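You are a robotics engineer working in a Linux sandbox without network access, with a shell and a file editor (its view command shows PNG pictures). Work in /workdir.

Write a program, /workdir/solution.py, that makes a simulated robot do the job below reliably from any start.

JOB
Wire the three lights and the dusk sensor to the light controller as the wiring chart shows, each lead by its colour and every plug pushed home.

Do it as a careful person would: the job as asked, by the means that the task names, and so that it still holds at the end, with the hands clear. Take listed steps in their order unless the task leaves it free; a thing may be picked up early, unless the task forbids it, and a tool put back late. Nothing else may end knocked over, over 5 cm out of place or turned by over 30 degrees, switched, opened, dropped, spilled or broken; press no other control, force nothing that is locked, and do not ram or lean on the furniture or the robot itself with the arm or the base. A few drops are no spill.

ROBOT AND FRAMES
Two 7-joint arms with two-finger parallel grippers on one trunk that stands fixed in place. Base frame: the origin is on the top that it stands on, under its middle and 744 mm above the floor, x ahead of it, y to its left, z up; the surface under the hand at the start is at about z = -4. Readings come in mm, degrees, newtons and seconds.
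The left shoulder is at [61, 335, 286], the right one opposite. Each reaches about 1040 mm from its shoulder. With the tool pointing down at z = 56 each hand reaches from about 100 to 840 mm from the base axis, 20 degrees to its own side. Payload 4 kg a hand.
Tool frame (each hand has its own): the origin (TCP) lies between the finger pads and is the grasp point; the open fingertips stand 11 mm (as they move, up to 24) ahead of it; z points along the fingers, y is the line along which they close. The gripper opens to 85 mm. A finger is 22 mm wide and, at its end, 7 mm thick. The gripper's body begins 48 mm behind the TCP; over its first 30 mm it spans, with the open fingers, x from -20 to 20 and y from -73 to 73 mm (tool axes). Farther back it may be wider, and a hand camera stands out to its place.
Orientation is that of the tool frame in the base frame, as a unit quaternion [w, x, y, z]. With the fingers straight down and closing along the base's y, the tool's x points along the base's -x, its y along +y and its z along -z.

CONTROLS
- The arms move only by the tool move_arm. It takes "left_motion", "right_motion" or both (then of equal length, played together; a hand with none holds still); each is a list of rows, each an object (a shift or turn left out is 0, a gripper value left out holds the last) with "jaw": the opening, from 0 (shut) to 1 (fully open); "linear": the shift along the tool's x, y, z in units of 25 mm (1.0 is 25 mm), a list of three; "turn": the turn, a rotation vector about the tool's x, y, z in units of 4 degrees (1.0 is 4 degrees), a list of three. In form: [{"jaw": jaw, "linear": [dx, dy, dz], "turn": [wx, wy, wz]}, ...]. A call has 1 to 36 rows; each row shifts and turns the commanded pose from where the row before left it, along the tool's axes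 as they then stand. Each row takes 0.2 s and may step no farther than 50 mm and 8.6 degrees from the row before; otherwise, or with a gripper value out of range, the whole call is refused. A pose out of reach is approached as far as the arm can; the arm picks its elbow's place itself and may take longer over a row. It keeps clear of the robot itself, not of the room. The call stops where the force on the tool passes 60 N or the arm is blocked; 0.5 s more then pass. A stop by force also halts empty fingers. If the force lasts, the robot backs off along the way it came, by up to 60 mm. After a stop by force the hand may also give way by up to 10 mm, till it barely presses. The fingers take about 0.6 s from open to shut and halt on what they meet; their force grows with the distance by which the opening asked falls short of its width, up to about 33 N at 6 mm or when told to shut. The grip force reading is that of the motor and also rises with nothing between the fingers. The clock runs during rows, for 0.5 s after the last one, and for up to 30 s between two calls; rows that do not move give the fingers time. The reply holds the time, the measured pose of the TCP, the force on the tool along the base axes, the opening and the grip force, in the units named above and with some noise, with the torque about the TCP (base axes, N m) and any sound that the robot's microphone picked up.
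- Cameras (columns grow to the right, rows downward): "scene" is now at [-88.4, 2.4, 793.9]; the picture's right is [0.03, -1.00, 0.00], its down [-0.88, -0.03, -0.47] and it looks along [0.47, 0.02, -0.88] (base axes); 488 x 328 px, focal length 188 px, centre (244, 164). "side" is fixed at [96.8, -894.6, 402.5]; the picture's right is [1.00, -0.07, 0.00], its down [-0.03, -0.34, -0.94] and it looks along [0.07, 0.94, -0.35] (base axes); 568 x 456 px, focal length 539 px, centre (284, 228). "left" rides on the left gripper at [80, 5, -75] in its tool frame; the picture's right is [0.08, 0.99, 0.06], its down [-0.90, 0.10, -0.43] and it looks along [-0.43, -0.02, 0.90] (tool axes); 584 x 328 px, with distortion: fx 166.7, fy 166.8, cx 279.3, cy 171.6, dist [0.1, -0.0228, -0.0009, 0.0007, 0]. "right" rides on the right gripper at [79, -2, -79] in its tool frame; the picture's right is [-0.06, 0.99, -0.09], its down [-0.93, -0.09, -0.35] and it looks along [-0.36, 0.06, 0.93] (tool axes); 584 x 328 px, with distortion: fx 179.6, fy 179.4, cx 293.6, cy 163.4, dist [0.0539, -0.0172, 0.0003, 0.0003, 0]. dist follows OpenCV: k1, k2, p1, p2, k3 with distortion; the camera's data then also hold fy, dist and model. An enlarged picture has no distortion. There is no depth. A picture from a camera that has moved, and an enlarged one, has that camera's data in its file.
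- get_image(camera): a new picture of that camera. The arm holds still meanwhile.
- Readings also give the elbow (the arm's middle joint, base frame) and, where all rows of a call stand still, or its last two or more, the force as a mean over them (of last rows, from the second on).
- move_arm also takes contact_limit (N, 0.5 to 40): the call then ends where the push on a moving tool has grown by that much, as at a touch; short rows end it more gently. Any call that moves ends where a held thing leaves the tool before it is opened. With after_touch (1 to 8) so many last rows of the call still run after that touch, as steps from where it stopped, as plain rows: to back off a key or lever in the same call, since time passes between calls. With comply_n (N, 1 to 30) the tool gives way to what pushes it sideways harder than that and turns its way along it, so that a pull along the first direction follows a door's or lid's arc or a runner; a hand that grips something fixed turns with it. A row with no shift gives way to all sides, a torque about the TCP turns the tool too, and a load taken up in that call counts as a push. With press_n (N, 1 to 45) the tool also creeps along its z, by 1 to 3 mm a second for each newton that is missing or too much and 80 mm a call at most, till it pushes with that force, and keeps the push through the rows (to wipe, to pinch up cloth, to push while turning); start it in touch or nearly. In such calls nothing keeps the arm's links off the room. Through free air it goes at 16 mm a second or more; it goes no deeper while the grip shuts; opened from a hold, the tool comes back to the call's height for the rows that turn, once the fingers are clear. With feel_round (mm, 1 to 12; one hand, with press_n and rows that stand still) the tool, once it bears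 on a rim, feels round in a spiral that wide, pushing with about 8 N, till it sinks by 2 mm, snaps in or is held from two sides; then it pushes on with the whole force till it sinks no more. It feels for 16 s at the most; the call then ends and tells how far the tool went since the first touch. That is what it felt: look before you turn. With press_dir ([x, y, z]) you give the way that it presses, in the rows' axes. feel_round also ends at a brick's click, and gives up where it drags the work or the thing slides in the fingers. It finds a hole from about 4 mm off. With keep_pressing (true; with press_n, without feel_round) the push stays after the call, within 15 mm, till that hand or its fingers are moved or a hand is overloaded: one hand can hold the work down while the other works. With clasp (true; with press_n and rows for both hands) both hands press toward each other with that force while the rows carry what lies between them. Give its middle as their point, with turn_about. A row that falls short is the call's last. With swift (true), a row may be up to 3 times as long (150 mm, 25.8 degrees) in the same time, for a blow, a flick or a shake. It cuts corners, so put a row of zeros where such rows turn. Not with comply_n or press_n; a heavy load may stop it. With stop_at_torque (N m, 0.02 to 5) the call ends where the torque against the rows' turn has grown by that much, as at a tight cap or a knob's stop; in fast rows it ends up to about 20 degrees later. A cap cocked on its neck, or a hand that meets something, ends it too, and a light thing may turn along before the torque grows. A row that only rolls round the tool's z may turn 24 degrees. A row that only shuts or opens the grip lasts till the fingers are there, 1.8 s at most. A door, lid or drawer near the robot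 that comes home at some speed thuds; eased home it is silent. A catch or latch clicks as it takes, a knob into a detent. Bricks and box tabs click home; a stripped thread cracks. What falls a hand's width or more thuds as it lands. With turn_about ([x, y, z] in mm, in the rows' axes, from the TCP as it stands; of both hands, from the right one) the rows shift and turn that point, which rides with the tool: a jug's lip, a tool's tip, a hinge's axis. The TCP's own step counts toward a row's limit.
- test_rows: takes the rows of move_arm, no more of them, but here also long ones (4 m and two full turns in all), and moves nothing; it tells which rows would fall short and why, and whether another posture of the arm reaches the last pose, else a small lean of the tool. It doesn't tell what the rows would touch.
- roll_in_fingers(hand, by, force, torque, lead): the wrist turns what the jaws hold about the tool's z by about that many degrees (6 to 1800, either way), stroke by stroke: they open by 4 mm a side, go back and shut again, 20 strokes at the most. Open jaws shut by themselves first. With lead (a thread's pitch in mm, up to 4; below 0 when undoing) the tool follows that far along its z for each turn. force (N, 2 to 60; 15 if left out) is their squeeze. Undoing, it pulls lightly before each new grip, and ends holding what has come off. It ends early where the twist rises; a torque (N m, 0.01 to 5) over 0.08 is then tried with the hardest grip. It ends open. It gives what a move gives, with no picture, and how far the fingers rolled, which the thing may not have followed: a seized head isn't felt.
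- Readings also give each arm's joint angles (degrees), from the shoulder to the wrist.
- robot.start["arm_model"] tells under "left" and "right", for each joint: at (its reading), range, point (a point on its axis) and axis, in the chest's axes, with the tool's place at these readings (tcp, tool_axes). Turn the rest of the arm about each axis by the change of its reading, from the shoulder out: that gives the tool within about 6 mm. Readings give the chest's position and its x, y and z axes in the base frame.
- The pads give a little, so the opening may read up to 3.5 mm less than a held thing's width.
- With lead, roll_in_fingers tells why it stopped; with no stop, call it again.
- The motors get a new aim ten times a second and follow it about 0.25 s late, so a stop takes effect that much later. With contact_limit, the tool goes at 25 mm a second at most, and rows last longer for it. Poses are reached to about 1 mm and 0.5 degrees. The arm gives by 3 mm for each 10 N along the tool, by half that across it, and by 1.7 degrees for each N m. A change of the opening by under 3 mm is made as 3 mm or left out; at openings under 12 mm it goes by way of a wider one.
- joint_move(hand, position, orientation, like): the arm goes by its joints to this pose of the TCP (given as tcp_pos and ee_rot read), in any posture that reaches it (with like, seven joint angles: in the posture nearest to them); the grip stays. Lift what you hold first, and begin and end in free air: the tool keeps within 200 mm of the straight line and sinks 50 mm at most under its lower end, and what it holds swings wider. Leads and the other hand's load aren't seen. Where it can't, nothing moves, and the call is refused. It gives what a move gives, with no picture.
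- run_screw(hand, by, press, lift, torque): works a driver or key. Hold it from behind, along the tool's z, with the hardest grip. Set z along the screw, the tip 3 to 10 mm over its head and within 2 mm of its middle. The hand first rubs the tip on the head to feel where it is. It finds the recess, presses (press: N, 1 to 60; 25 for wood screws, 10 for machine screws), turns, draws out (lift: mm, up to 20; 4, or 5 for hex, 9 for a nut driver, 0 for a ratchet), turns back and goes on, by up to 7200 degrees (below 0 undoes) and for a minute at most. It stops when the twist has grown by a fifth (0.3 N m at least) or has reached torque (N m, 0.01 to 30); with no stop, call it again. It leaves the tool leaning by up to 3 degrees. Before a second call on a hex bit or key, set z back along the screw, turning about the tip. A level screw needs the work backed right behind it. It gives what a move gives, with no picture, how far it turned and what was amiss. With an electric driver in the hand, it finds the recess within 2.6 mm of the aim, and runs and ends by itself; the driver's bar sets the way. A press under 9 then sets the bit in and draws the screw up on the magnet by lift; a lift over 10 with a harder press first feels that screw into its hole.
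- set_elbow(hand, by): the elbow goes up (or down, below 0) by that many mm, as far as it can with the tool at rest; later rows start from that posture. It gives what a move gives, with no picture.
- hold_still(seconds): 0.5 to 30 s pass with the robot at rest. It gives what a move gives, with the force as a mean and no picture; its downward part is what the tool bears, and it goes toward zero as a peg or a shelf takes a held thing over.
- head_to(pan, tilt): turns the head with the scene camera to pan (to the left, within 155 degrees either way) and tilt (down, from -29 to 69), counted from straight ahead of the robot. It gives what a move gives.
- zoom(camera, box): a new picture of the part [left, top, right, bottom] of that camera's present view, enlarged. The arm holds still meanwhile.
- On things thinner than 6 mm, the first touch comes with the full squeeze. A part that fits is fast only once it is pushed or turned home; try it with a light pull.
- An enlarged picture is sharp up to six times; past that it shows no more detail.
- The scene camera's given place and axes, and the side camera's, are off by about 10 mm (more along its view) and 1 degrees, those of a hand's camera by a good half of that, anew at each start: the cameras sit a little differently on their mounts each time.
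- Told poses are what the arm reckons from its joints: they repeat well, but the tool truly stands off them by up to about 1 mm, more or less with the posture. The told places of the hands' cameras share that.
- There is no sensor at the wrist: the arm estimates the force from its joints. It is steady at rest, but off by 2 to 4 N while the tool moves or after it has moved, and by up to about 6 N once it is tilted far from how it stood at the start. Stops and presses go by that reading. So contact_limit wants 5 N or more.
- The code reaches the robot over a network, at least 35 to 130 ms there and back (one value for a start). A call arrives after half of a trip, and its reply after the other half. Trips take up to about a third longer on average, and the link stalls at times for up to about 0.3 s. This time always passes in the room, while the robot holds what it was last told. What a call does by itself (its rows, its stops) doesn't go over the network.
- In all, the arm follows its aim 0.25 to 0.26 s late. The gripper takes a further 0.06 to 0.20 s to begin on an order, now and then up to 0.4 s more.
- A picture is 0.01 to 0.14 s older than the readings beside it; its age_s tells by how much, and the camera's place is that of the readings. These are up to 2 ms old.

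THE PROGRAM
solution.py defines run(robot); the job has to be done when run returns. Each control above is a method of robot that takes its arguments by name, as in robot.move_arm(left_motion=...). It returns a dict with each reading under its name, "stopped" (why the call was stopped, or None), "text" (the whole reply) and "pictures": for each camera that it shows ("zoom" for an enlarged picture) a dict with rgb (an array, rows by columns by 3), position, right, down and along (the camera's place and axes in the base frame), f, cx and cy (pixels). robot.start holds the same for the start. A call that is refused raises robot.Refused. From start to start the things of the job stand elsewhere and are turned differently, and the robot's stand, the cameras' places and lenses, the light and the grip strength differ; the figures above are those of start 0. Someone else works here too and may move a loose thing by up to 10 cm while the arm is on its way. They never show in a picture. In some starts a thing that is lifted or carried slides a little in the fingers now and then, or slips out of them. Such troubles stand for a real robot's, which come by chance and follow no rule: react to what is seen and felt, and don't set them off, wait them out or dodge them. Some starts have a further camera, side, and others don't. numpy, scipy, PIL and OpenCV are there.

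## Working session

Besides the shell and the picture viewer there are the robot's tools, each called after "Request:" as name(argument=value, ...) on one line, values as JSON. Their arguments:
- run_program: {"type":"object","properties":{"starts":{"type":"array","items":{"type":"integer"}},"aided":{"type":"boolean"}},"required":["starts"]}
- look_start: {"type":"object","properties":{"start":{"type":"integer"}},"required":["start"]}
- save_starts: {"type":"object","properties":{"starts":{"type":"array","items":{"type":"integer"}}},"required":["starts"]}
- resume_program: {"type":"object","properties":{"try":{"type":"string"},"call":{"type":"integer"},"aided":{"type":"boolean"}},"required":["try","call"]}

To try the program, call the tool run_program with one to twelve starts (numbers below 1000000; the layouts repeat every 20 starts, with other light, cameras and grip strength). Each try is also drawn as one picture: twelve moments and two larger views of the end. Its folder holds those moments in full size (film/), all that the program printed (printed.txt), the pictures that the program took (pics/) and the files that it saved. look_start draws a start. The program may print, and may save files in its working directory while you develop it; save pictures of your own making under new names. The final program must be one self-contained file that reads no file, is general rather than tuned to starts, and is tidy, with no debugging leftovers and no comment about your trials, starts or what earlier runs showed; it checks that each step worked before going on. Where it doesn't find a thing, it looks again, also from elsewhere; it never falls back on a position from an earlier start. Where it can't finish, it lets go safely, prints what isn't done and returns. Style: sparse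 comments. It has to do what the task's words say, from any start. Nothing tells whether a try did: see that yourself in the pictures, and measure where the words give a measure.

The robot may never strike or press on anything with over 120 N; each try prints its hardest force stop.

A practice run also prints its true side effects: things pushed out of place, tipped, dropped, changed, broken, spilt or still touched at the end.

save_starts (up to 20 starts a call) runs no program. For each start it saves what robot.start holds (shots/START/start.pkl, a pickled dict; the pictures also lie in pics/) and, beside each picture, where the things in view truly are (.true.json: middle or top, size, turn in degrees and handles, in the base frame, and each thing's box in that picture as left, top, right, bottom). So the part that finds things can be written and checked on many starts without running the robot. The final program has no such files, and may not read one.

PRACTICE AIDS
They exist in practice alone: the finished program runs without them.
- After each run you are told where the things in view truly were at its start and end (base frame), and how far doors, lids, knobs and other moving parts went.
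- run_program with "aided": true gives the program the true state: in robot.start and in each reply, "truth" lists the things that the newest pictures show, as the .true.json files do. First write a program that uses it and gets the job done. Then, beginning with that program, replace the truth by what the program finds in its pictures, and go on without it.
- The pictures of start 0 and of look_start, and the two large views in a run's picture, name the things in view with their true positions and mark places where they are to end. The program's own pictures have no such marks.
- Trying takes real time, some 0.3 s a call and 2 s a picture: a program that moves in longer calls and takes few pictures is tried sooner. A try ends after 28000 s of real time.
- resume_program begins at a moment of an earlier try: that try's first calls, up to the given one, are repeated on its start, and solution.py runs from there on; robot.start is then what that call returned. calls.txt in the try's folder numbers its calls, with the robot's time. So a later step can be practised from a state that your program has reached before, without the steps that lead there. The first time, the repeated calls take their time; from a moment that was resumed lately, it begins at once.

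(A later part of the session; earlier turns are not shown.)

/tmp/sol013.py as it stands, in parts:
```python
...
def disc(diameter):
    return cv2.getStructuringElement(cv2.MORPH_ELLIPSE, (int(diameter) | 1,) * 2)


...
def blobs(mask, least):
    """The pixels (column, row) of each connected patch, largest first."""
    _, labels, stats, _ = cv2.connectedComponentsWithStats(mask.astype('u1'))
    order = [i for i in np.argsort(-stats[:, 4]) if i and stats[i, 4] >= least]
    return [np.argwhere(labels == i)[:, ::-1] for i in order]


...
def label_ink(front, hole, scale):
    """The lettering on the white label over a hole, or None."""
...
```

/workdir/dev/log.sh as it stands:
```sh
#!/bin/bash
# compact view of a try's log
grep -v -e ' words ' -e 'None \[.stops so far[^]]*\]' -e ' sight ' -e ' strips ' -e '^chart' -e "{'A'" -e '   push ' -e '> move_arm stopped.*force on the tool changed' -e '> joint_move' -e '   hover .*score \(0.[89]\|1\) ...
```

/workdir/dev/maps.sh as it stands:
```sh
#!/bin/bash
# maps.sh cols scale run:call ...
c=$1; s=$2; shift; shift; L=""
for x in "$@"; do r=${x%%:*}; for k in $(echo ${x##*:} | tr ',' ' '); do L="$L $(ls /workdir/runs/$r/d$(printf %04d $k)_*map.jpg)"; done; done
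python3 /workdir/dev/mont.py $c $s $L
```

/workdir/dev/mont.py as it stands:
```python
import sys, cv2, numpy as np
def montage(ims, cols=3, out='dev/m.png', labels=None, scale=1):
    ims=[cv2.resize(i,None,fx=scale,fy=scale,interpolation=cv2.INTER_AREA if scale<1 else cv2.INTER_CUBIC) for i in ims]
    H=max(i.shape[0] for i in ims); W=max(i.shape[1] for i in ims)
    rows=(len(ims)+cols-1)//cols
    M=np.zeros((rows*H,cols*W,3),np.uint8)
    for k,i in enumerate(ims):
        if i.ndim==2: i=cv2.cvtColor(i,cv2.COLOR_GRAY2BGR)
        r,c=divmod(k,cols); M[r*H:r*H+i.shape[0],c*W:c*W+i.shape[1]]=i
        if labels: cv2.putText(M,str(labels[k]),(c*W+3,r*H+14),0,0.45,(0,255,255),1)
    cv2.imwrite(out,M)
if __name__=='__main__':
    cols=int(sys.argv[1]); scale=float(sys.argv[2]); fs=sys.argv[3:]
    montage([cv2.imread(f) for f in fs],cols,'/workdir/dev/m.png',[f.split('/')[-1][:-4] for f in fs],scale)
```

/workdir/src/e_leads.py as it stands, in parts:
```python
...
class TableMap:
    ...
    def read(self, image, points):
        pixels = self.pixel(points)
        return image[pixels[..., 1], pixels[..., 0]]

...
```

View /workdir/dev/m.png

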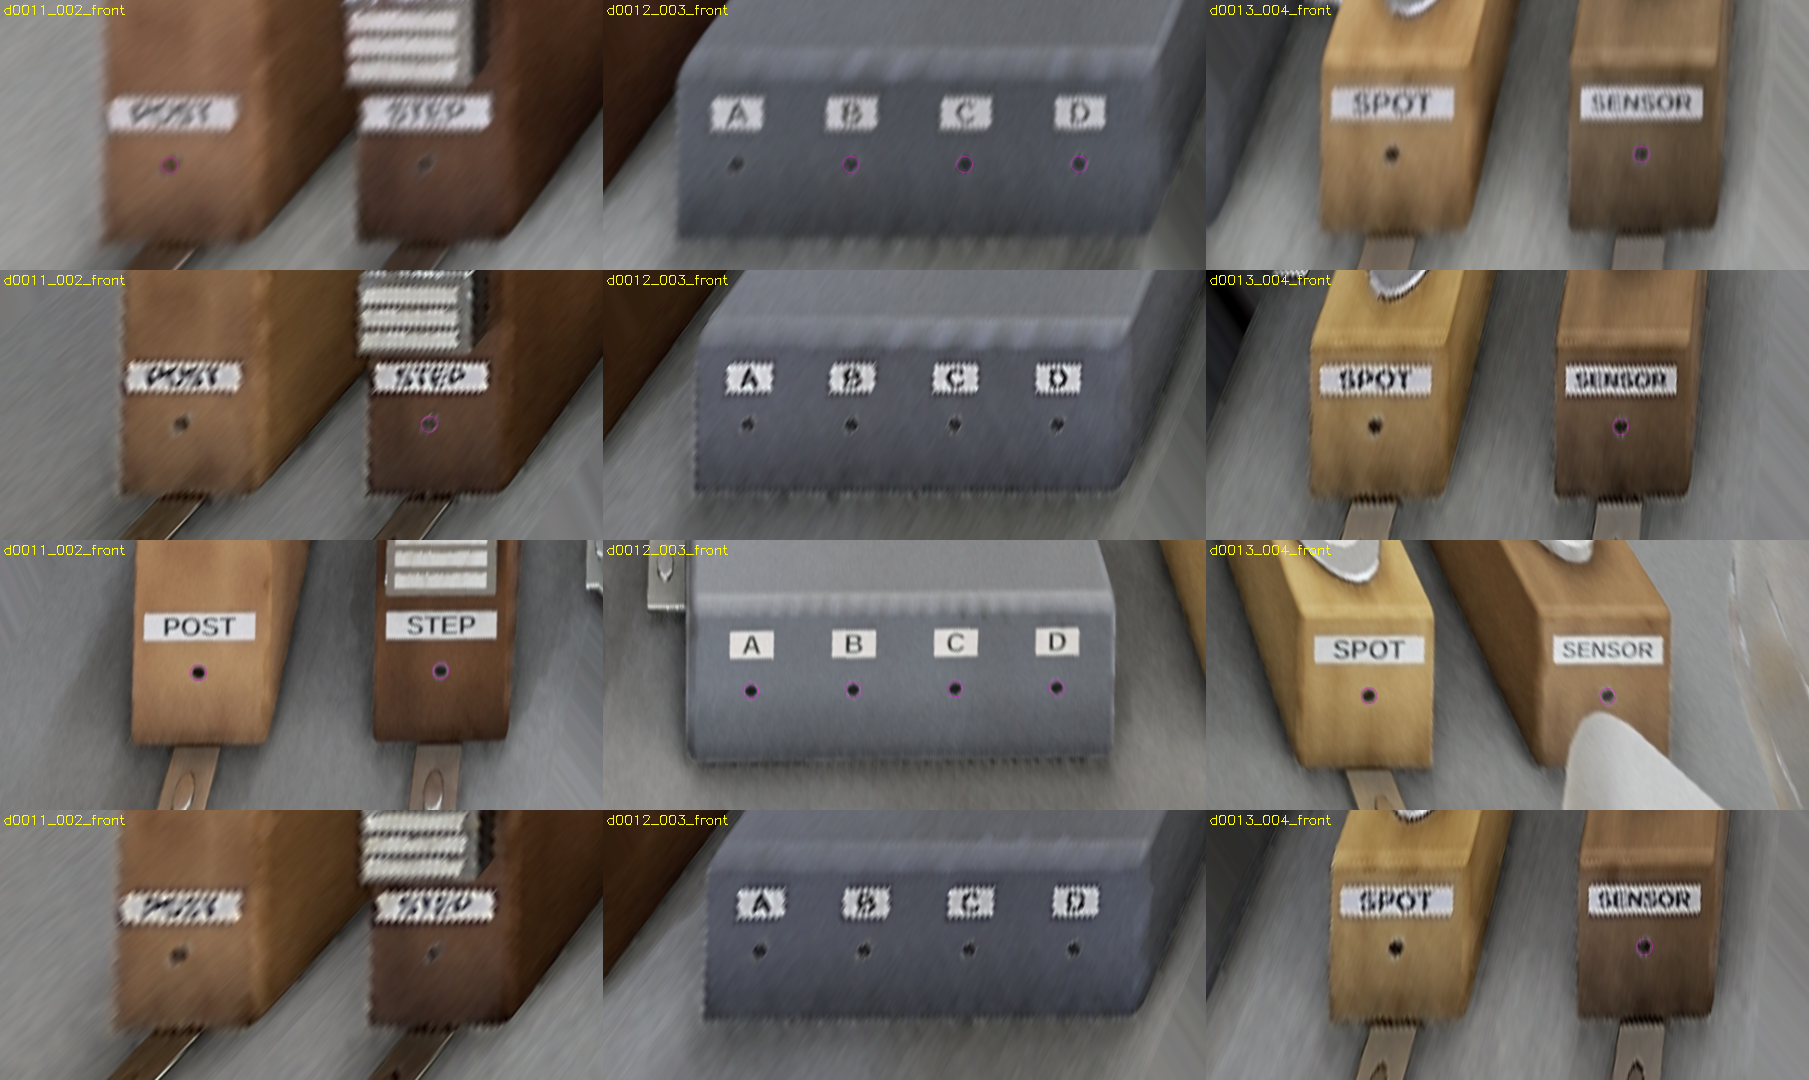

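```bash
cd /workdir && cat src/e_leads.py
```

```text
# ---------------------------------------------------------------- plugs and cords

@dataclass
class Plug:
    """A plug's body, twice as long as wide; the columns of turn are the pin's direction, left and up."""
    colour: str
    middle: np.ndarray
    turn: np.ndarray
    width: float
    score: float = 0

    @property
    def pose(self):
        return self.middle, self.turn

    @property
    def pin(self):
        return self.turn[:, 0]

    @property
    def tail(self):
        return self.middle - 1.7 * self.width * self.pin

    def varied(self, x):
        """Middles, turns and widths for rows of shifts, turns and growth."""
        return (self.middle + x[..., :3] @ self.turn.T, self.turn @ Rotation.from_rotvec(x[..., 3:6], degrees=True).as_matrix(),
                self.width + x[..., 6])

    def at(self, points):
        return self.middle + self.width * np.asarray(points) @ self.turn.T


def body_outline(eyes):
    """Points, normals and weights along the body's outline, in plug widths, for eyes in the plug's frame."""
    rounding = 0.16
    half = np.array([1, 0.5, 0.5]) - rounding
    sides = np.array([s for s in itertools.product((-1, 0, 1), repeat=3) if s.count(0) == 1]).repeat(4, 0)
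    edges = (sides == 0) * half
    points = sides * half + edges * np.tile([-0.9, -0.3, 0.3, 0.9], 12)[:, None]
    across = np.cross(edges, unit(points - eyes[:, None]))
    normals = unit(across) * np.sign((across * points).sum(-1, keepdims=True))
    weights = ((sides * eyes[:, None] > half).sum(-1) == 1) * np.sqrt(length(across))
    return points + rounding * normals, normals, weights


def boot_outline(eyes):
    """The same for the black boot behind the body."""
    side = unit(np.cross(X, eyes))
    frames = np.stack([np.broadcast_to(X, side.shape), side, np.cross(side, X)], 1)
    flank = [(x, s * r, 0, 0, s, 0) for x, r in [(-1.12, 0.3), (-1.3, 0.27), (-1.48, 0.23)] for s in (-1, 1)]
    collar = [(-1, 0.325 * y, 0.325 * z, 0.7, 0.7 * y, 0.7 * z) for y, z in [(-0.6, 0.8), (0, 1), (0.6, 0.8)]]
    table = np.array(flank + collar + [(-1.6, 0, 0.14, -1.3, 0, 0)] * 2)
    return table[:, :3] @ frames, table[:, 3:] @ frames, np.ones((len(eyes), len(table)))


def likeness(rgb, colour):
    """Grows by about one across a clear edge into a thing of that colour."""
    if colour == 'black':
        return -2.5 * np.log(rgb.max(-1) + 15)
    if colour == 'white':
        return 7 * np.log(rgb.min(-1) + 15)
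    return 4 * tint(rgb, colour)


def outline_scores(view, colour, middles, turns, widths, reach):
    """How clearly the picture shows a plug's edges in each of many poses, from 0 to 1."""
    back = np.swapaxes(turns, 1, 2)
    eyes = apply(back, view.position - middles) / widths[:, None]
    scores = 0
    for outline, shade, share in [(body_outline, colour, 0.65), (boot_outline, 'black', 0.35)]:
        points, normals, weights = outline(eyes)
        inside, outside = (likeness(view.sample(middles[:, None] + (points * widths[:, None, None] + step * normals) @ back), shade)
                           for step in (-reach, reach))
        contrast = np.maximum(np.tanh(inside - outside), -0.2)
        scores = scores + share * (contrast * weights).sum(1) / weights.sum(1)
    return scores


def filling(view, plug):
    """The share of a plug's body that shows its colour."""
    offsets = list(itertools.product(np.linspace(-0.4, 0.8, 5), (-0.3, 0, 0.3), (0, 0.3)))
    rgb = view.sample(plug.at([offsets]))
    if plug.colour != 'white':
        return np.mean(tint(rgb, plug.colour) > 0.25)
    return np.mean((np.ptp(rgb, axis=-1) < 0.2 * rgb.max(-1)) & (rgb.min(-1) > 0.6 * rgb.min(-1).max()))


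def fit_plug(view, guess, doubt, reaches=(2.5, 1.5, 0.8)):
    """Fits a plug's outline; doubt is given for its shifts, its turns and its width."""
    random, doubt = np.random.default_rng(0), np.array(doubt) + 1e-6
    x = random.normal(0, 1, (400, 7))
    for reach in np.repeat(reaches, 3):
        best = x[np.argsort(0.01 * (x * x).sum(1) - outline_scores(view, guess.colour, *guess.varied(x * doubt), reach))[:25]]
        x = random.multivariate_normal(best.mean(0), 1.3 * np.cov(best.T) + 0.002 * np.eye(7), 200)
    x = best.mean(0) * doubt
    return Plug(guess.colour, *guess.varied(x), outline_scores(view, guess.colour, *guess.varied(x[None]), 1.5)[0])


def nearest_edges(view, plug, reach):
    """Points of a plug's outline, and the pixel, direction and clearness of the edge that is seen next to each."""
    eye = (view.position - plug.middle) @ plug.turn / plug.width
    steps, parts = np.arange(-reach, reach, 0.05)[:, None] / plug.width, []
    for outline, shade in [(body_outline, plug.colour), (boot_outline, 'black')]:
        points, normals, weights = outline(eye[None])
        points, normals = points[weights > 0], normals[weights > 0]
        profiles = view.sample(plug.at(points[:, None] + steps * normals[:, None])) @ CHANNELS[shade]
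        drops = np.maximum(-ndimage.gaussian_filter1d(profiles, 3, order=1, mode='nearest'), 0)
        edges, beyond = (view.project(plug.at(points + (steps[drops.argmax(1)] + out) * normals)) for out in (0, 0.1))
        parts.append((points, edges, unit(beyond - edges), np.tanh(drops.max(1) / 5)))
    return map(np.concatenate, zip(*parts))


def measure_plug(view, guess, doubt):
    """Fits a plug in a close view, and then draws the outline onto the edges."""
    plug, x = fit_plug(view, guess, 2 * np.array(doubt)), np.zeros(7)
    blurred = 0.3 * view.focal[0] / length(plug.middle - view.position)

    def misses(x):
        pixels = view.project(Plug(guess.colour, *guess.varied(x * doubt)).at(points))
        return np.append(clearness * ((pixels - edges) * outward).sum(1) / blurred, x)

    for reach in (2, 1.5, 1, 0.7):
        points, edges, outward, clearness = nearest_edges(view, plug, reach)
        x = least_squares(misses, x, loss='soft_l1').x
        plug = Plug(guess.colour, *guess.varied(x * doubt), plug.score)
    return plug


def cord_mask(rgb, colour):
    if colour == 'white':
        pale = blur(rgb.min(-1), 0.9)
        table = cv2.resize(cv2.medianBlur(np.minimum(pale, 255).astype('u1')[::3, ::3], 21), pale.shape[::-1])
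        mask = (pale > 1.09 * cv2.morphologyEx(pale, cv2.MORPH_OPEN, disc(11))) & (pale > table + 0.16 * (225. - table))
    else:
        mask = tint(blur(rgb, 0.7), colour) > 0.38
    _, labels, stats, _ = cv2.connectedComponentsWithStats(mask.astype('u1'))
    return mask & (stats[:, 4] > (70 if colour == 'white' else 30))[labels]


def black_spots(rgb, valid):
    light = blur(rgb.max(-1), 1.5) + 1
    shade = light / cv2.morphologyEx(light, cv2.MORPH_CLOSE, np.ones((19, 19)))
    spots = (shade == cv2.erode(shade, np.ones((13, 13)))) & (shade < 0.5) & valid
    return np.argwhere(spots)[np.argsort(shade[spots])[:30], ::-1]


def plug_at(spot, views, width):
    """The loose plug whose boot shows as a black spot on the table, or None."""
    view = min(views, key=lambda view: np.abs(view.project(spot) / view.size - 0.5).max())
    turns = spin(Z, np.arange(0, 720, 10))
    middles = view.on_plane(view.project(spot), spot + 5.5 * Z) + turns[:, :, 0] * np.repeat([1.25, 1.45], 36)[:, None] * width
    scores = np.array([outline_scores(view, colour, middles, turns, np.full(72, width), 3) for colour in COLOURS])
    shade, k = np.unravel_index(scores.argmax(), scores.shape)
    if scores.max() < 0.42:
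        return None
    plug = fit_plug(view, Plug(COLOURS[shade], middles[k], turns[k], width), (2, 2, 0, 0, 0, 6, 0.6), (2.2, 1.3))
    dbg_found(plug, view)
    return plug if plug.score > (0.72 if plug.colour == 'white' else 0.6) and filling(view, plug) > 0.65 else None


class TableMap:
    """Part of the table as if seen from straight above, a millimetre to the pixel."""

    def __init__(self, frame, ahead, behind, aside):
        self.frame = Frame(frame.at(ahead, aside, 3), frame.inward)
        self.rgb = np.zeros((ahead + behind, 2 * aside, 3), 'f4')
        self.seen = np.zeros(self.rgb.shape[:2], bool)
        self.cords, self.plugs = {}, []

    def place(self, pixels):
        return self.frame.at(-pixels[..., 1], -pixels[..., 0])

    def pixel(self, points):
        return np.clip(-self.frame.local(points)[..., 1::-1], 0, np.array(self.seen.shape[::-1]) - 1).round().astype(int)

    def read(self, image, points):
        pixels = self.pixel(points)
        return image[pixels[..., 1], pixels[..., 0]]

    def points(self, step):
        rows, columns = self.seen.shape
        return self.place(np.moveaxis(np.mgrid[:rows:step, :columns:step][::-1], 0, -1) + step // 2)

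    def add(self, views, blinds, width):
        """Takes in enlarged pictures that were all made from one place."""
        size = self.seen.shape[::-1]
        hidden = cv2.resize(blinds.hides(views[0].position, self.points(5)).astype('f4'), size) > 0.2
        fresh = np.zeros_like(hidden)
        for view in views:
            lens = np.array([[view.focal[0], 0, view.centre[0]], [0, view.focal[1], view.centre[1]], Z])
            warp = lens @ view.axes @ np.column_stack([-self.frame.left, -self.frame.inward, self.frame.origin - view.position])
            flat = cv2.warpPerspective(np.dstack([view.rgb, np.ones(view.rgb.shape[:2], 'f4')]), warp, size,
                                       flags=cv2.INTER_LINEAR | cv2.WARP_INVERSE_MAP)
            ahead = np.add.outer(warp[2, 1] * np.arange(size[1]), warp[2, 0] * np.arange(size[0])) + warp[2, 2] > 0
            part = (flat[..., 3] > 0.99) & ahead & ~hidden & ~fresh
            self.rgb[part] = flat[part, :3]
            fresh |= part
        if not fresh.any():
            raise Trouble('the table is not in view')
        self.seen |= fresh
        rgb = self.rgb[tuple(ndimage.distance_transform_edt(~fresh, return_distances=False, return_indices=True))]
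        self.cords = {colour: np.where(fresh, cord_mask(rgb, colour), self.cords.get(colour, False)) for colour in COLOURS}
        found = self.plugs + [plug for boot in self.place(black_spots(rgb, fresh)) if (plug := plug_at(boot, views, width))]
        self.plugs = []
        for plug in sorted(found, key=lambda plug: -plug.score):
            if all(length(plug.middle - other.middle) > 13 for other in self.plugs):
                self.plugs.append(plug)

    def distance(self, colours, points):
        """How far points are from the leads of these colours."""
        bare = ~np.any([self.cords[colour] for colour in colours], 0)
        return self.read(cv2.distanceTransform(bare.astype('u1'), cv2.DIST_L2, 3), points)

    def elbow_room(self, colour, points):
        return self.distance(set(COLOURS) - {colour}, points)

    def underpasses(self, colour, run, others):
        """Where along a run one of the other cords lies on top and breaks it in two."""
        cord = self.cords[colour]
        nearest = tuple(ndimage.distance_transform_edt(~cord, return_distances=False, return_indices=True))
        breaks = np.flatnonzero(np.diff(self.read(ndimage.label(cord)[0][nearest], run)))
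        return breaks[self.distance(others, run[breaks]) < 5] if others else breaks[:0]

    def trace(self, colour, posts, start=None, end=None):
        """The likeliest run of a cord between the posts; an end that is not given is where it was last seen."""
        cell = 3
        on = cv2.dilate(self.cords[colour].astype('u1'), disc(3))[::cell, ::cell] > 0
        unseen = ~self.seen[::cell, ::cell]
        if on.sum() < 20:
            raise Trouble(f'the {colour} cord is not in view')
        if start is None:
            start = self.trace(colour, posts, self.place(cell * blobs(on, 1)[0][0]))[-1]
        solid = length((self.points(cell)[..., None, :] - posts)[..., :2]).min(-1) < 48
        toll, worth = (np.select([solid, on, unseen], values[:3], values[3]).ravel() for values in [(99, 1, 5, 30), (-9, 1, -0.4, -3)])
        index = np.arange(on.size).reshape(on.shape)
        a = np.tile(index[:-1, 1:-1].ravel(), 4)
        b = a + np.repeat([1, on.shape[1], on.shape[1] - 1, on.shape[1] + 1], len(a) // 4)
        graph = coo_matrix(((toll[a] + toll[b]) * np.repeat([1, 1.41], len(a) // 2), (a, b)), (on.size,) * 2)
        first = index[tuple(self.pixel(start)[::-1] // cell)]
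        before = dijkstra(graph, directed=False, indices=first, return_predecessors=True)[1]
        if end is None:
            jump, worth = np.where(before < 0, first, before), np.where(before < 0, 0, worth)
            for _ in range(10):
                worth, jump = worth + worth[jump], jump[jump]
        last = worth.argmax() if end is None else index[tuple(self.pixel(end)[::-1] // cell)]
        cells = np.column_stack(np.unravel_index(way_back(before, last)[::-1], on.shape))
        return self.place(ndimage.gaussian_filter1d(cell * cells[:, ::-1].astype(float), 2, axis=0, mode='nearest'))
```

```bash
cd /workdir && bash dev/log.sh 024_start257 150 | grep -v -e 'snag .* 0.0 ' | head -90; for d in runs/024_* runs/016_*; do grep "{'A'" $d/log.txt | sed -e 's/(array([^)]*), //g' -e "s/[')]//g" | cut -d']' -f2; done | sed 's/.*D: [a-z]*,//' | sort | uniq -c
```

```text
the left hand finds no place to look from
[41] outlier D 97.74
the left hand finds no place to look from
[148] draw blue B at 367 C [-239 -39] > [-66 128] s-32 w-423 to [-263 -180] then 300 snag 0 l t0 l-6 c35 n11 h71 1
[192] draw blue B at 208 C [-131 -8] > [-91 229] s34 w-1 to [-164 34] then 33 snag 0 l t0 l6 c35 n11 h71 1
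[231] try blue B plug l t10F l-0 r-10 c75 n12 h88
[250] hole 0.01 [-0 -2.4 2.8]
[285] draw blue POST at 0 P [-167 263] > [-152 321] s0 w53 to [-152 321] then 80 snag 0 r t-15F l0 c56 n7 h72 1
[321] try blue POST plug r t30 l0 r5 c55 n14 h102
[384] snag STEP 120.29 False
[384] draw red STEP at 0 P [-69 343] > [-239 340] s0 w-92 to [-239 340] then 92 snag 0 r t0 l-16 c44 n9 h75 1
[421] try red STEP plug r t20 l0 r-15 c109 n14 h128
[477] draw red A at 184 C [-132 -48] > [-90 117] s-22 w-53 to [-112 -66] then 38 snag 0 l t0F l6 c57 n9 h71 1
the right hand finds no place to look from
the left hand finds no place to look from
no hand can look there
[518] draw red A at 75 C [-107 -12] > [-216 6] s-5 w74 to [-140 7] then 28 snag 0 l t0 l0 c23 n8 h70 1
the red cord is not where it was
the right hand finds no place to look from
the left hand finds no place to look from
no hand can look there
[547] draw red A at 101 C [-131 -5] > [-232 38] s27 w85 to [-133 19] then 25 snag 0 l t0 l0 c23 n8 h70 1
the red cord is not where it was
the right hand finds no place to look from
the left hand finds no place to look from
no hand can look there
[576] draw red A at 133 C [-153 18] > [-255 60] s32 w128 to [-129 14] then 24 snag 0 l t0 l-6 c29 n8 h71 1
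the red cord is not where it was
the right hand finds no place to look from
the left hand finds no place to look from
no hand can look there
[605] draw red A at 163 C [-171 42] > [-224 70] s23 w82 to [-89 -7] then 52 snag 0 l t0 l0 c35 n7 h70 1
[642] try red A plug -
[642] draw white SPOT at 273 C [-77 -15] > [-83 225] s2 w-162 to [-63 -47] then 147 snag 0 l t0 l0 c31 n11 h70 1
[678] try white SPOT plug l t10F l-0 r-35 c121 n11 h79
[696] held white score 0.66 fill 0.13 w 15.27 [1.1 0.3 -0.5] [-0.9 2 -0.5] true None
[696] held white score 0.69 fill 0.07 w 15.29 [1.2 0.5 -0.8] [-1.7 4.3 -0.2] true None
[696] hole 0.01 [-0 2.8 -3 ]
[712] > move_arm  the arm was blocked
[734] snag D 279.76 True
[734] draw white D at 0 P [-109 284] > [-108 344] s0 w-174 to [-108 344] then 42 snag 0 r t0 l0 c38 n7 h70 1
a cord lies over the white plug
[755] snag D 279.53 False
[755] draw white D at 222 C [-121 66] > [-168 29] s-33 w-186 to [-110 237] then 66 snag 0 l t0 l0 c24 n8 h70 1
[765] cord grip 0.0 [-0.5 -1.7 -1.2] 3.96
the white cord was not gripped well
[784] snag D 280.02 False
[784] draw white D at 242 C [-119 45] > [-87 -6] s11 w-183 to [-110 231] then 101 snag 0 l t0 l0 c43 n7 h70 1
[794] cord grip 0.0 [-0.3 -2.8 1.7] 3.06
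the white cord was not gripped well
[817] snag D 279.97 False
[817] draw white D at 43 C [-110 243] > [-216 271] s-70 w-128 to [-173 276] then 67 snag 0 r t0 l0 c25 n10 h70 1
[833] ease right off [2.4 -6.8 -1.8] 1.2 F [3.2 -9.9 -1.4] q [85.3 35.5 -8.2 108.3 8 37.9 -64.9] plan None
the right hand was stopped:  touch
[859] draw white D at 0 P [-196 270] > [-137 283] s-45 w84 to [-137 283] then 73 snag 0 r t0F l-0 c20 n8 h70 3
[897] snag A 15.38 False
[897] try red A plug -
[897] snag D 304.83 True
[897] try white D plug l t10F l8 r-13 c134 n14 h91
[917] held white score 0.69 fill 0.8 w 15.83 [0.7 -0.5 -0.2] [-6.4 0.8 -1.8] true None
[917] hole 0.01 [-0 1.9 -3 ]
[956] snag A 66.43 False
[956] draw red A at 103 C [-149 90] > [-296 5] s52 w61 to [-194 19] then 29 snag 0 l t0 l-6 c34 n9 h71 1
[977] shake [-51 -163.1 244.1] [6.3 -1.6 -3.1]
[1023] try red A plug -
[1023] draw yellow SENSOR at 457 C [-87 237] > [-85 407] s9 w-223 to [-191 -30] then 200 snag 0 r t0 l0 c66 n9 h70 1
[1066] try yellow SENSOR plug r t25F l-0 r30 c156 n22 h373
[1081] ease right off [2.5 -4.6 -3.6] 1.01 F [4 -5.8 -11.4] q [115.9 -3.2 11.9 128.6 16 76.9 -159.3] plan None
[1082] hop off right [94 -3.1 -8.6 127.3 14.9 76.8 -157 ] [95 -2.5 -8.2 128 15.4 76.6 -158.1] [1.6 -4.1 -3.6]
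[1102] hole 0.01 [0 -0.7 0 ]
[1115] > move_arm  the arm was blocked
[1116] pushed 26.29 short 2.1 snap 0 off [-1.8 3.2]
[1140] > move_arm None ['right hand out of reach, approached as far as the arm can: row 10 (row 10: joint 4 at its end (1 is at the shoulder); short b
the right hand was stopped:  touch
[1164] draw yellow SENSOR at 93 C [-171 45] > [-70 88] s-17 w-1 to [-130 16] then 134 snag 0 l t0 l0 c21 n8 h70 1
[1202] draw yellow SENSOR at 116 C [-83 69] > [-77 129] s12 w8 to [-123 22] then 169 snag 0 l t0 l0 c15 n7 h70 1
[1240] try yellow SENSOR plug r t30F l-8 r38 c190 n27 h363
the yellow plug was not gripped well
[1274] draw yellow SENSOR at 133 C [-86 102] > [-65 158] s-17 w13 to [-117 36] then 147 snag 0 l t0 l0 c14 n7 h70 1
[1312] draw yellow SENSOR at 104 C [-86 81] > [-86 191] s21 w34 to [-102 88] then 129 snag 0 l t0 l0 c19 n8 h70 1
[1351] draw yellow SENSOR at 112 C [-190 33] > [-67 151] s-47 w-26 to [-102 44] then 130 snag 0 l t0 l0 c20 n9 h70 17
[1391] try yellow SENSOR plug r t15F l-0 r45 c140 n28 h410
[1430] held yellow score 0.76 fill 1.0 w 15.69 [-6 -0.3 0 ] [0.4 0.1 1 ] true None
[1430] hole 0.02 [0 2.6 0.8]
the yellow plug has slid too far in the fingers
[1479] draw yellow SENSOR at 0 P [-78 38] > [-134 18] s-90 w-16 to [-134 18] then 157 snag 0 l t15 l0 c31 n11 h72 2
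[1520] try red A plug -
[1520] draw yellow SENSOR at 0 P [-141 14] > [-101 59] s-45 w-12 to [-101 59] then 144 snag 0 l t0 l0 c24 n8 h70 3
[1557] try red A plug -
[1557] draw yellow SENSOR at 0 P [-100 36] > [-88 95] s0 w-61 to [-88 95] then 160 snag 0 l t0F l-0 c23 n7 h70 3
      1  POST: llrl, SENSOR: lr, SPOT: l, STEP: slrlrlr}
      1  POST: lr, SENSOR: lr, SPOT: lr, STEP: lr}
      1  POST: lr, SENSOR: lr, SPOT: lr, STEP: slr}
      1  POST: lr, SENSOR: slr, SPOT: lr, STEP: lr}
      1  POST: lrl, SENSOR: srl, SPOT: rl, STEP: lrl}
      1  POST: lrlr, SENSOR: rr, SPOT: rr, STEP: slrlr}
      1  POST: slr, SENSOR: sl, SPOT: sl, STEP: slr}
      2  POST: slr, SENSOR: slr, SPOT: lr, STEP: slr}
      8  POST: slr, SENSOR: slr, SPOT: slr, STEP: slr}
      5  POST: sr, SENSOR: slr, SPOT: slr, STEP: slr}
      1  POST: sr, SENSOR: slr, SPOT: slr, STEP: sr}
      1  POST: sr, SENSOR: sr, SPOT: slr, STEP: slr}
```

```bash
cd /workdir && grep -e ' sight ' -e ' bench ' -e "{'A'" -e outlier -e 'finds no' -e ' table ' runs/024_start257/log.txt | head -36 | cut -c1-330; bash dev/maps.sh 3 0.5 024_start257:148,192,384,477,518,642,734,897,956,1023,1066,1164
```

```text
[11 9s] sight scene 260 ['STEP']
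[12 9s] sight scene 0 ['D', 'C', 'B', 'A']
[13 9s] sight scene -260 []
[16 16s] sight left 260 ['POST', 'STEP']
[19 22s] sight left 0 ['C', 'D', 'A', 'B']
[22 30s] sight left 0 ['A', 'B', 'C']
[25 36s] sight left 0 ['A', 'C', 'D', 'B']
the left hand finds no place to look from
[29 46s] sight right -260 []
[32 52s] sight right 0 ['D', 'C', 'B', 'A']
[36 65s] sight right 0 ['D', 'C', 'B', 'A']
[41 81s] sight right 0 ['D']
[41 81s] outlier D 97.74
[45 94s] sight right 260 ['STEP']
[49 106s] sight left 260 ['STEP', 'POST']
[52 115s] sight left 0 ['D', 'A', 'B', 'C']
[54 119s] sight left 0 ['B', 'C', 'D', 'A']
[56 123s] sight left 0 ['C', 'D', 'A', 'B']
the left hand finds no place to look from
[61 138s] sight right -260 []
[63 142s] sight right 0 ['B', 'C', 'D', 'A']
[67 156s] sight right 0 ['A', 'B', 'C', 'D']
[69 159s] sight right 0 ['A', 'B', 'C', 'D']
[73 169s] sight right 260 ['POST', 'STEP']
[78 184s] sight left 260 ['POST', 'STEP']
[81 192s] sight left 0 ['A', 'B', 'D', 'C']
[83 197s] sight left 0 ['A', 'B', 'C', 'D']
[85 201s] sight left 0 ['A', 'C', 'D', 'B']
[88 208s] sight left -260 ['SENSOR', 'SPOT']
[93 227s] sight right -260 ['SENSOR']
[96 232s] sight right 0 ['D', 'A', 'B', 'C']
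[102 246s] sight right 0 ['A', 'B']
[106 268s] sight right 0 ['D', 'A', 'B', 'C']
[110 298s] sight right 260 ['STEP']
[112 305s] bench [ 240.8 -169.5   -4. ] -0.81 {'left': array([ 0.3,  1.2,  5.7, -0.1, -0.3,  0. ]), 'right': array([ 4.6,  9.6, -0.8, -0.3,  0. , -0.4]), 'scene': array([  9.8,  -6.1, -18.2,  -0.7,  -0.9,   0.1])}
[112 305s] {'A': (array([76.3, 41.5]), 'slllrrlllrrrlllrrr'), 'B': (array([25.5, 41.5]), 'slllrrlllrrrlllrrr'), 'C': (array([-25.4,  41.4]), 'slllrrlllrrrlllrr'), 'D': (array([-76.3,  41.4]), 'sllrrlllrrrlllrr'), 'POST': (array([320.3,  41.3]), 'llrl'), 'SENSOR': (array([-319.9,   41.3]), 'lr'), 'SPOT': (array([-199.9,   41.3]),
```

View /workdir/dev/m.png

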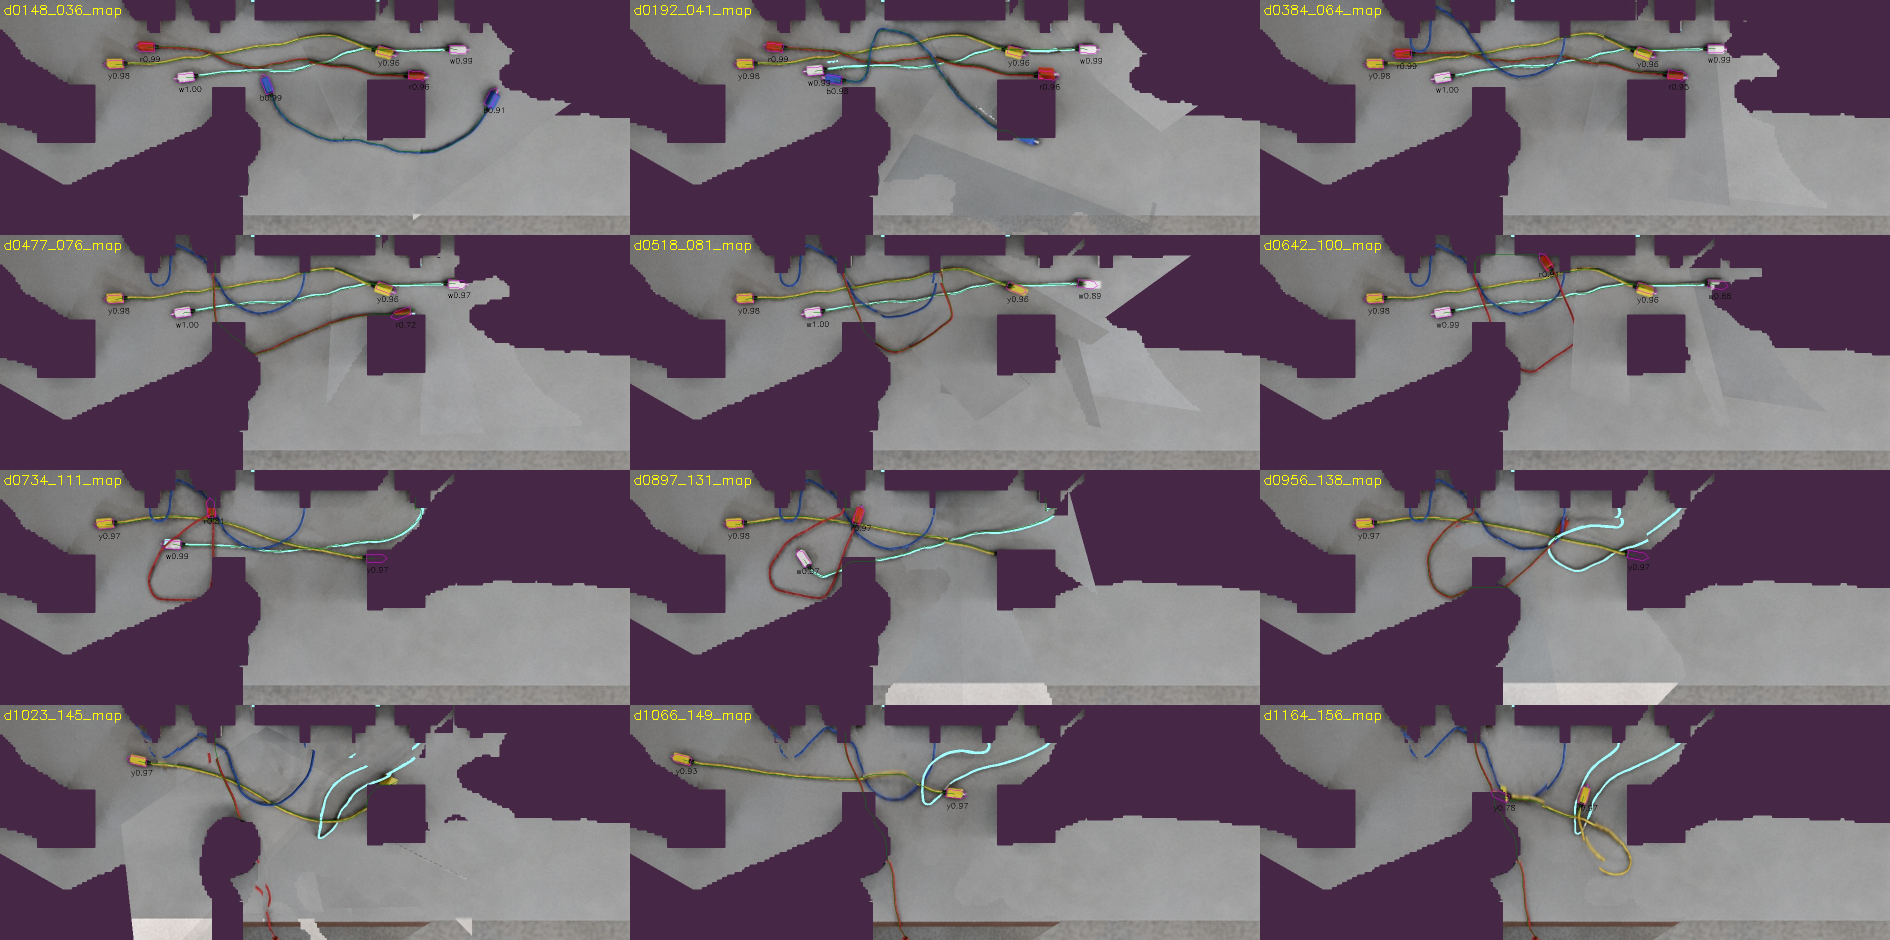

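```bash
cd /workdir && python3 dev/mont.py 2 0.7 runs/024_start249/d0926_119_map.jpg $(ls runs/024_start257/d0029*front.jpg runs/024_start257/d0045*front.jpg runs/024_start257/d0093*front.jpg); sed -n 1,62p src/c_chart.py; cat dev/at.py
```

```text
# ---------------------------------------------------------------- the chart

def stamp(ink):
    rows, columns = np.nonzero(ink > 0.5)
    if len(rows) < 8:
        return np.zeros(24 * 72)
    patch = ink[rows.min():rows.max() + 1, columns.min():columns.max() + 1].astype('f4')
    patch = blur(cv2.resize(patch, (72, 24), interpolation=cv2.INTER_AREA), 1.5).ravel()
    return unit(patch - patch.mean())


def read_words(inks, words):
    """Tells which of the words each patch of ink spells, or None."""
    drawn = [cv2.putText(np.zeros((90, 320), 'u1'), word, (10, 65), cv2.FONT_HERSHEY_SIMPLEX, 2, 1, 6) for word in words]
    match = np.array([stamp(ink) for ink in inks]) @ np.array([stamp(ink) for ink in drawn]).T
    rows, columns = linear_sum_assignment(-match)
    dbg('words', words, match.round(2).tolist())
    return [words[k] if match[row, k] > 0.3 else None for row, k in zip(rows, columns)]


def green_bands(view, height, gap):
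    mask = cv2.morphologyEx((tint(blur(view.rgb, 0.7), 'green') > 0.2).astype('u1'), cv2.MORPH_CLOSE, disc(gap))
    return [(pixels, *oblong(view.on_plane(pixels, height * Z))) for pixels in blobs(mask, 12)
            if view.ray(pixels)[:, 2].max() < -0.3]


def controller_strips(view):
    """Green name strips on a grey lid, as misfit, middle and long direction, likeliest first."""
    found = []
    for _, middle, along, long, wide in green_bands(view, 72, 5):
        if 100 < long < 220 and 8 < wide < 45:
            lid = view.sample(grid(middle, along, np.cross(Z, along), np.linspace(-60, 60, 9), [-24, 24])) + 1
            grey = np.median(np.ptp(lid, axis=-1) / lid.max(-1), 1).max()
            uneven = abs(np.log(lid[0].mean() / lid[1].mean()))
            found.append((abs(long - 175) / 100 + grey + uneven + lid.mean() / 400 + length(middle) / 1000, middle, along))
    return sorted(found, key=lambda strip: strip[0])


def chart_sheet(view, inward):
    """The chart, squared up by its title band to a sheet 400 wide."""
    bands = green_bands(view, 250, 7)
    if not bands:
        raise Trouble('the chart is not in view')
    pixels, middle, along = bands[0][:3]
    hull = view.on_plane(cv2.convexHull(pixels.astype('i4'))[:, 0], middle)
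    edges = np.roll(hull, -1, 0) - hull
    edges = edges[(length(edges) > 30) & (np.abs(unit(edges) @ along) > 0.98)]
    right = unit(np.sign(edges @ np.cross(inward, Z)) @ edges)
    down = spin(right, -30) @ -Z
    flat = (view.on_plane(pixels, middle, np.cross(right, down)) - middle) @ np.array([right, down]).T
    (left, top), (end, _) = np.percentile(flat, [0.3, 99.7], axis=0)
    step = (end - left) / 400
    return view.sample(grid(middle, right, down, left + step * np.arange(400), top + step * np.arange(300)))


def symbol_colour(patch):
    strengths = [np.median(tint(patch, colour)) for colour in COLOURS[:3]] + [0.3]
    return COLOURS[int(np.argmax(strengths))]


def read_chart(view, inward):
    """Gives each colour's controller letter and device."""
exec(open('/workdir/dev/lib.py').read())
CH={'red':('A','STEP'),'blue':('B','POST'),'yellow':('C','SENSOR'),'white':('D','SPOT')}
def at(run,call):
    """state at the map drawn at that call"""
    rig,site,views,tr=restore(glob.glob(f'/workdir/runs/{run}/*site.pkl')[0]); site.chart=CH
    num=lambda f:int(os.path.basename(f)[1:5])
    prev=max([0]+[num(f) for f in glob.glob(f'/workdir/runs/{run}/*map.jpg') if num(f)<call])
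    job=Job(site); m=None
    for f in sorted(glob.glob(f'/workdir/runs/{run}/*views.pkl')):
        if prev<num(f)<=call:
            views,blinds,seated,table,state,head=unpack(f)[:6]
            if m is None:
                rig.state=state; rig.head=head; site.seated=seated; rig.table=site.bench.origin[2]=table; site.furnish(); m=TableMap(site.bench,40,430,630)
                for a in rig.arms.values(): a.aim=a.pose
            m.add(views,blinds,16.3)
    site.width=np.median([p.width for p in m.plugs]+[16])-0.3
    E={e.socket:e for c in COLOURS for e in job.ends_of(c,m) if e.socket not in site.seated}; m.plugs=[e.plug for e in E.values() if e.plug]
    return rig,site,job,m,E
```

View /workdir/dev/m.png

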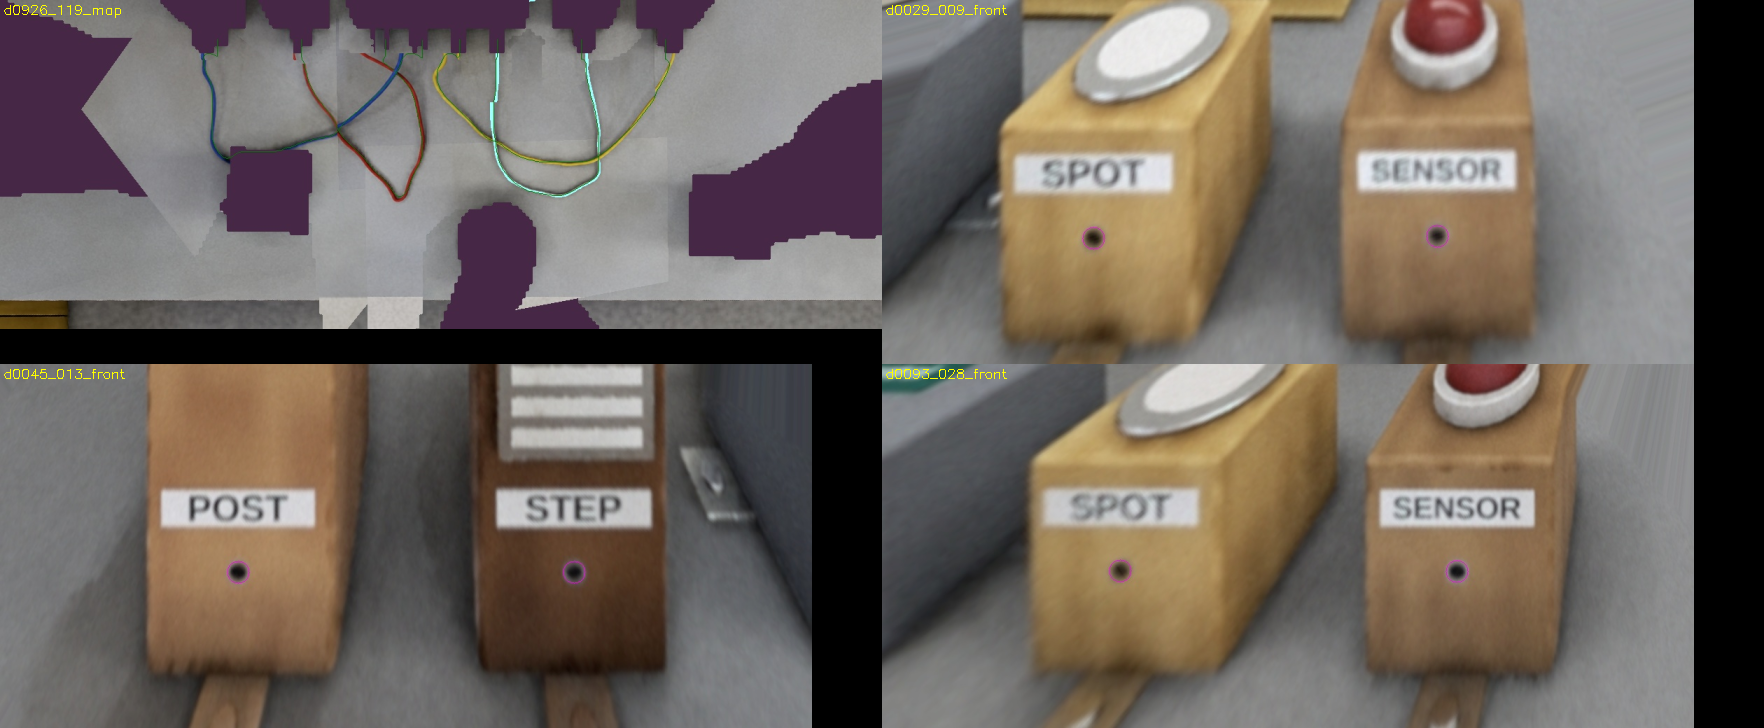

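```bash
cd /workdir && cat dev/lib.py | head -30; grep ' words ' runs/024_start257/log.txt | sed -n '10p;14p'; cat > dev/t20.py <<'EOF'
exec(open('/workdir/dev/lib.py').read())
def dbg(*a): pass
out=[]
for f in glob.glob('/workdir/runs/024_start257/d00[249][359]*front.jpg'):
    im=cv2.imread(f)[...,::-1].astype('f4')
    mag=(np.minimum(im[...,0],im[...,2])-im[...,1])>25
    for b in blobs(cv2.dilate(mag.astype('u1'),disc(5)),200):
        hole=(b.min(0)+b.max(0))/2
        ink=label_ink(im,hole,4)
        c,r=hole.astype(int)
        if ink is not None and c>130: out.append(np.vstack([im[r-140:r-40,c-130:c+130],255*np.dstack([ink]*3)[r-140:r-40,c-130:c+130]]))
cv2.imwrite('/workdir/dev/m.png',np.hstack(out[:7])[...,::-1])
EOF
python3 dev/t20.py
```

```text
import glob, json, pickle, sys, os, time
sys.path.insert(0,'/workdir/dev')
for _f in sorted(glob.glob('/workdir/src/*.py'))+['/workdir/dev/dbg.py']: exec(compile(open(_f).read(),_f,'exec'))
from mont import montage
IMS=[]
def dbg_image(name,image):
    image=np.clip(np.asarray(image,float),0,255).astype('u1'); IMS.append((name,np.ascontiguousarray(image[...,::-1]) if image.ndim==3 else image))
def flush(cols=4,scale=1):
    montage([i for _,i in IMS],cols,'/workdir/dev/m.png',[n for n,_ in IMS],scale); IMS.clear()
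def load(f,cam='scene'):
    f=f.replace('.png','').replace('.json','')
    c=json.load(open(f+'.json')); c['rgb']=cv2.imread(f+'.png')[:,:,::-1].copy(); return View.of(cam,c)
def unpack(f):
    def back(t):
        if isinstance(t,list): return [back(x) for x in t]
        if isinstance(t,dict):
            d={k:back(x) for k,x in t.items() if k!='_cls'}
            if 'rgb' in d: d['rgb']=d['rgb'].astype('f4')
            return globals()[t['_cls']](**d) if '_cls' in t else d
        return t
    return back(pickle.load(open(f,'rb')))
def start(i): return pickle.load(open(f'/workdir/shots/{i}/start.pkl','rb'))
def truth(i):
    T={}
    for f in glob.glob(f'/workdir/shots/{i}/pics/*.true.json'):
        for t in json.load(open(f))['things']: T[(t['name'],tuple(t['centre']))]=t
    return list(T.values())
class Fake:
    Refused=RuntimeError
    def __init__(s,st): s.start=st
[29 46s] words ('POST', 'STEP', 'SPOT', 'SENSOR') [[0.04, 0.08, -0.23, 0.0], [0.09, 0.06, 0.27, -0.01]]
[45 94s] words ('POST', 'STEP', 'SPOT', 'SENSOR') [[0.23, -0.01, -0.07, -0.03], [-0.22, 0.56, -0.03, 0.15]][ WARN:0@1.075] global loadsave.cpp:1063 imwrite_ Unsupported depth image for selected encoder is fallbacked to CV_8U.
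```

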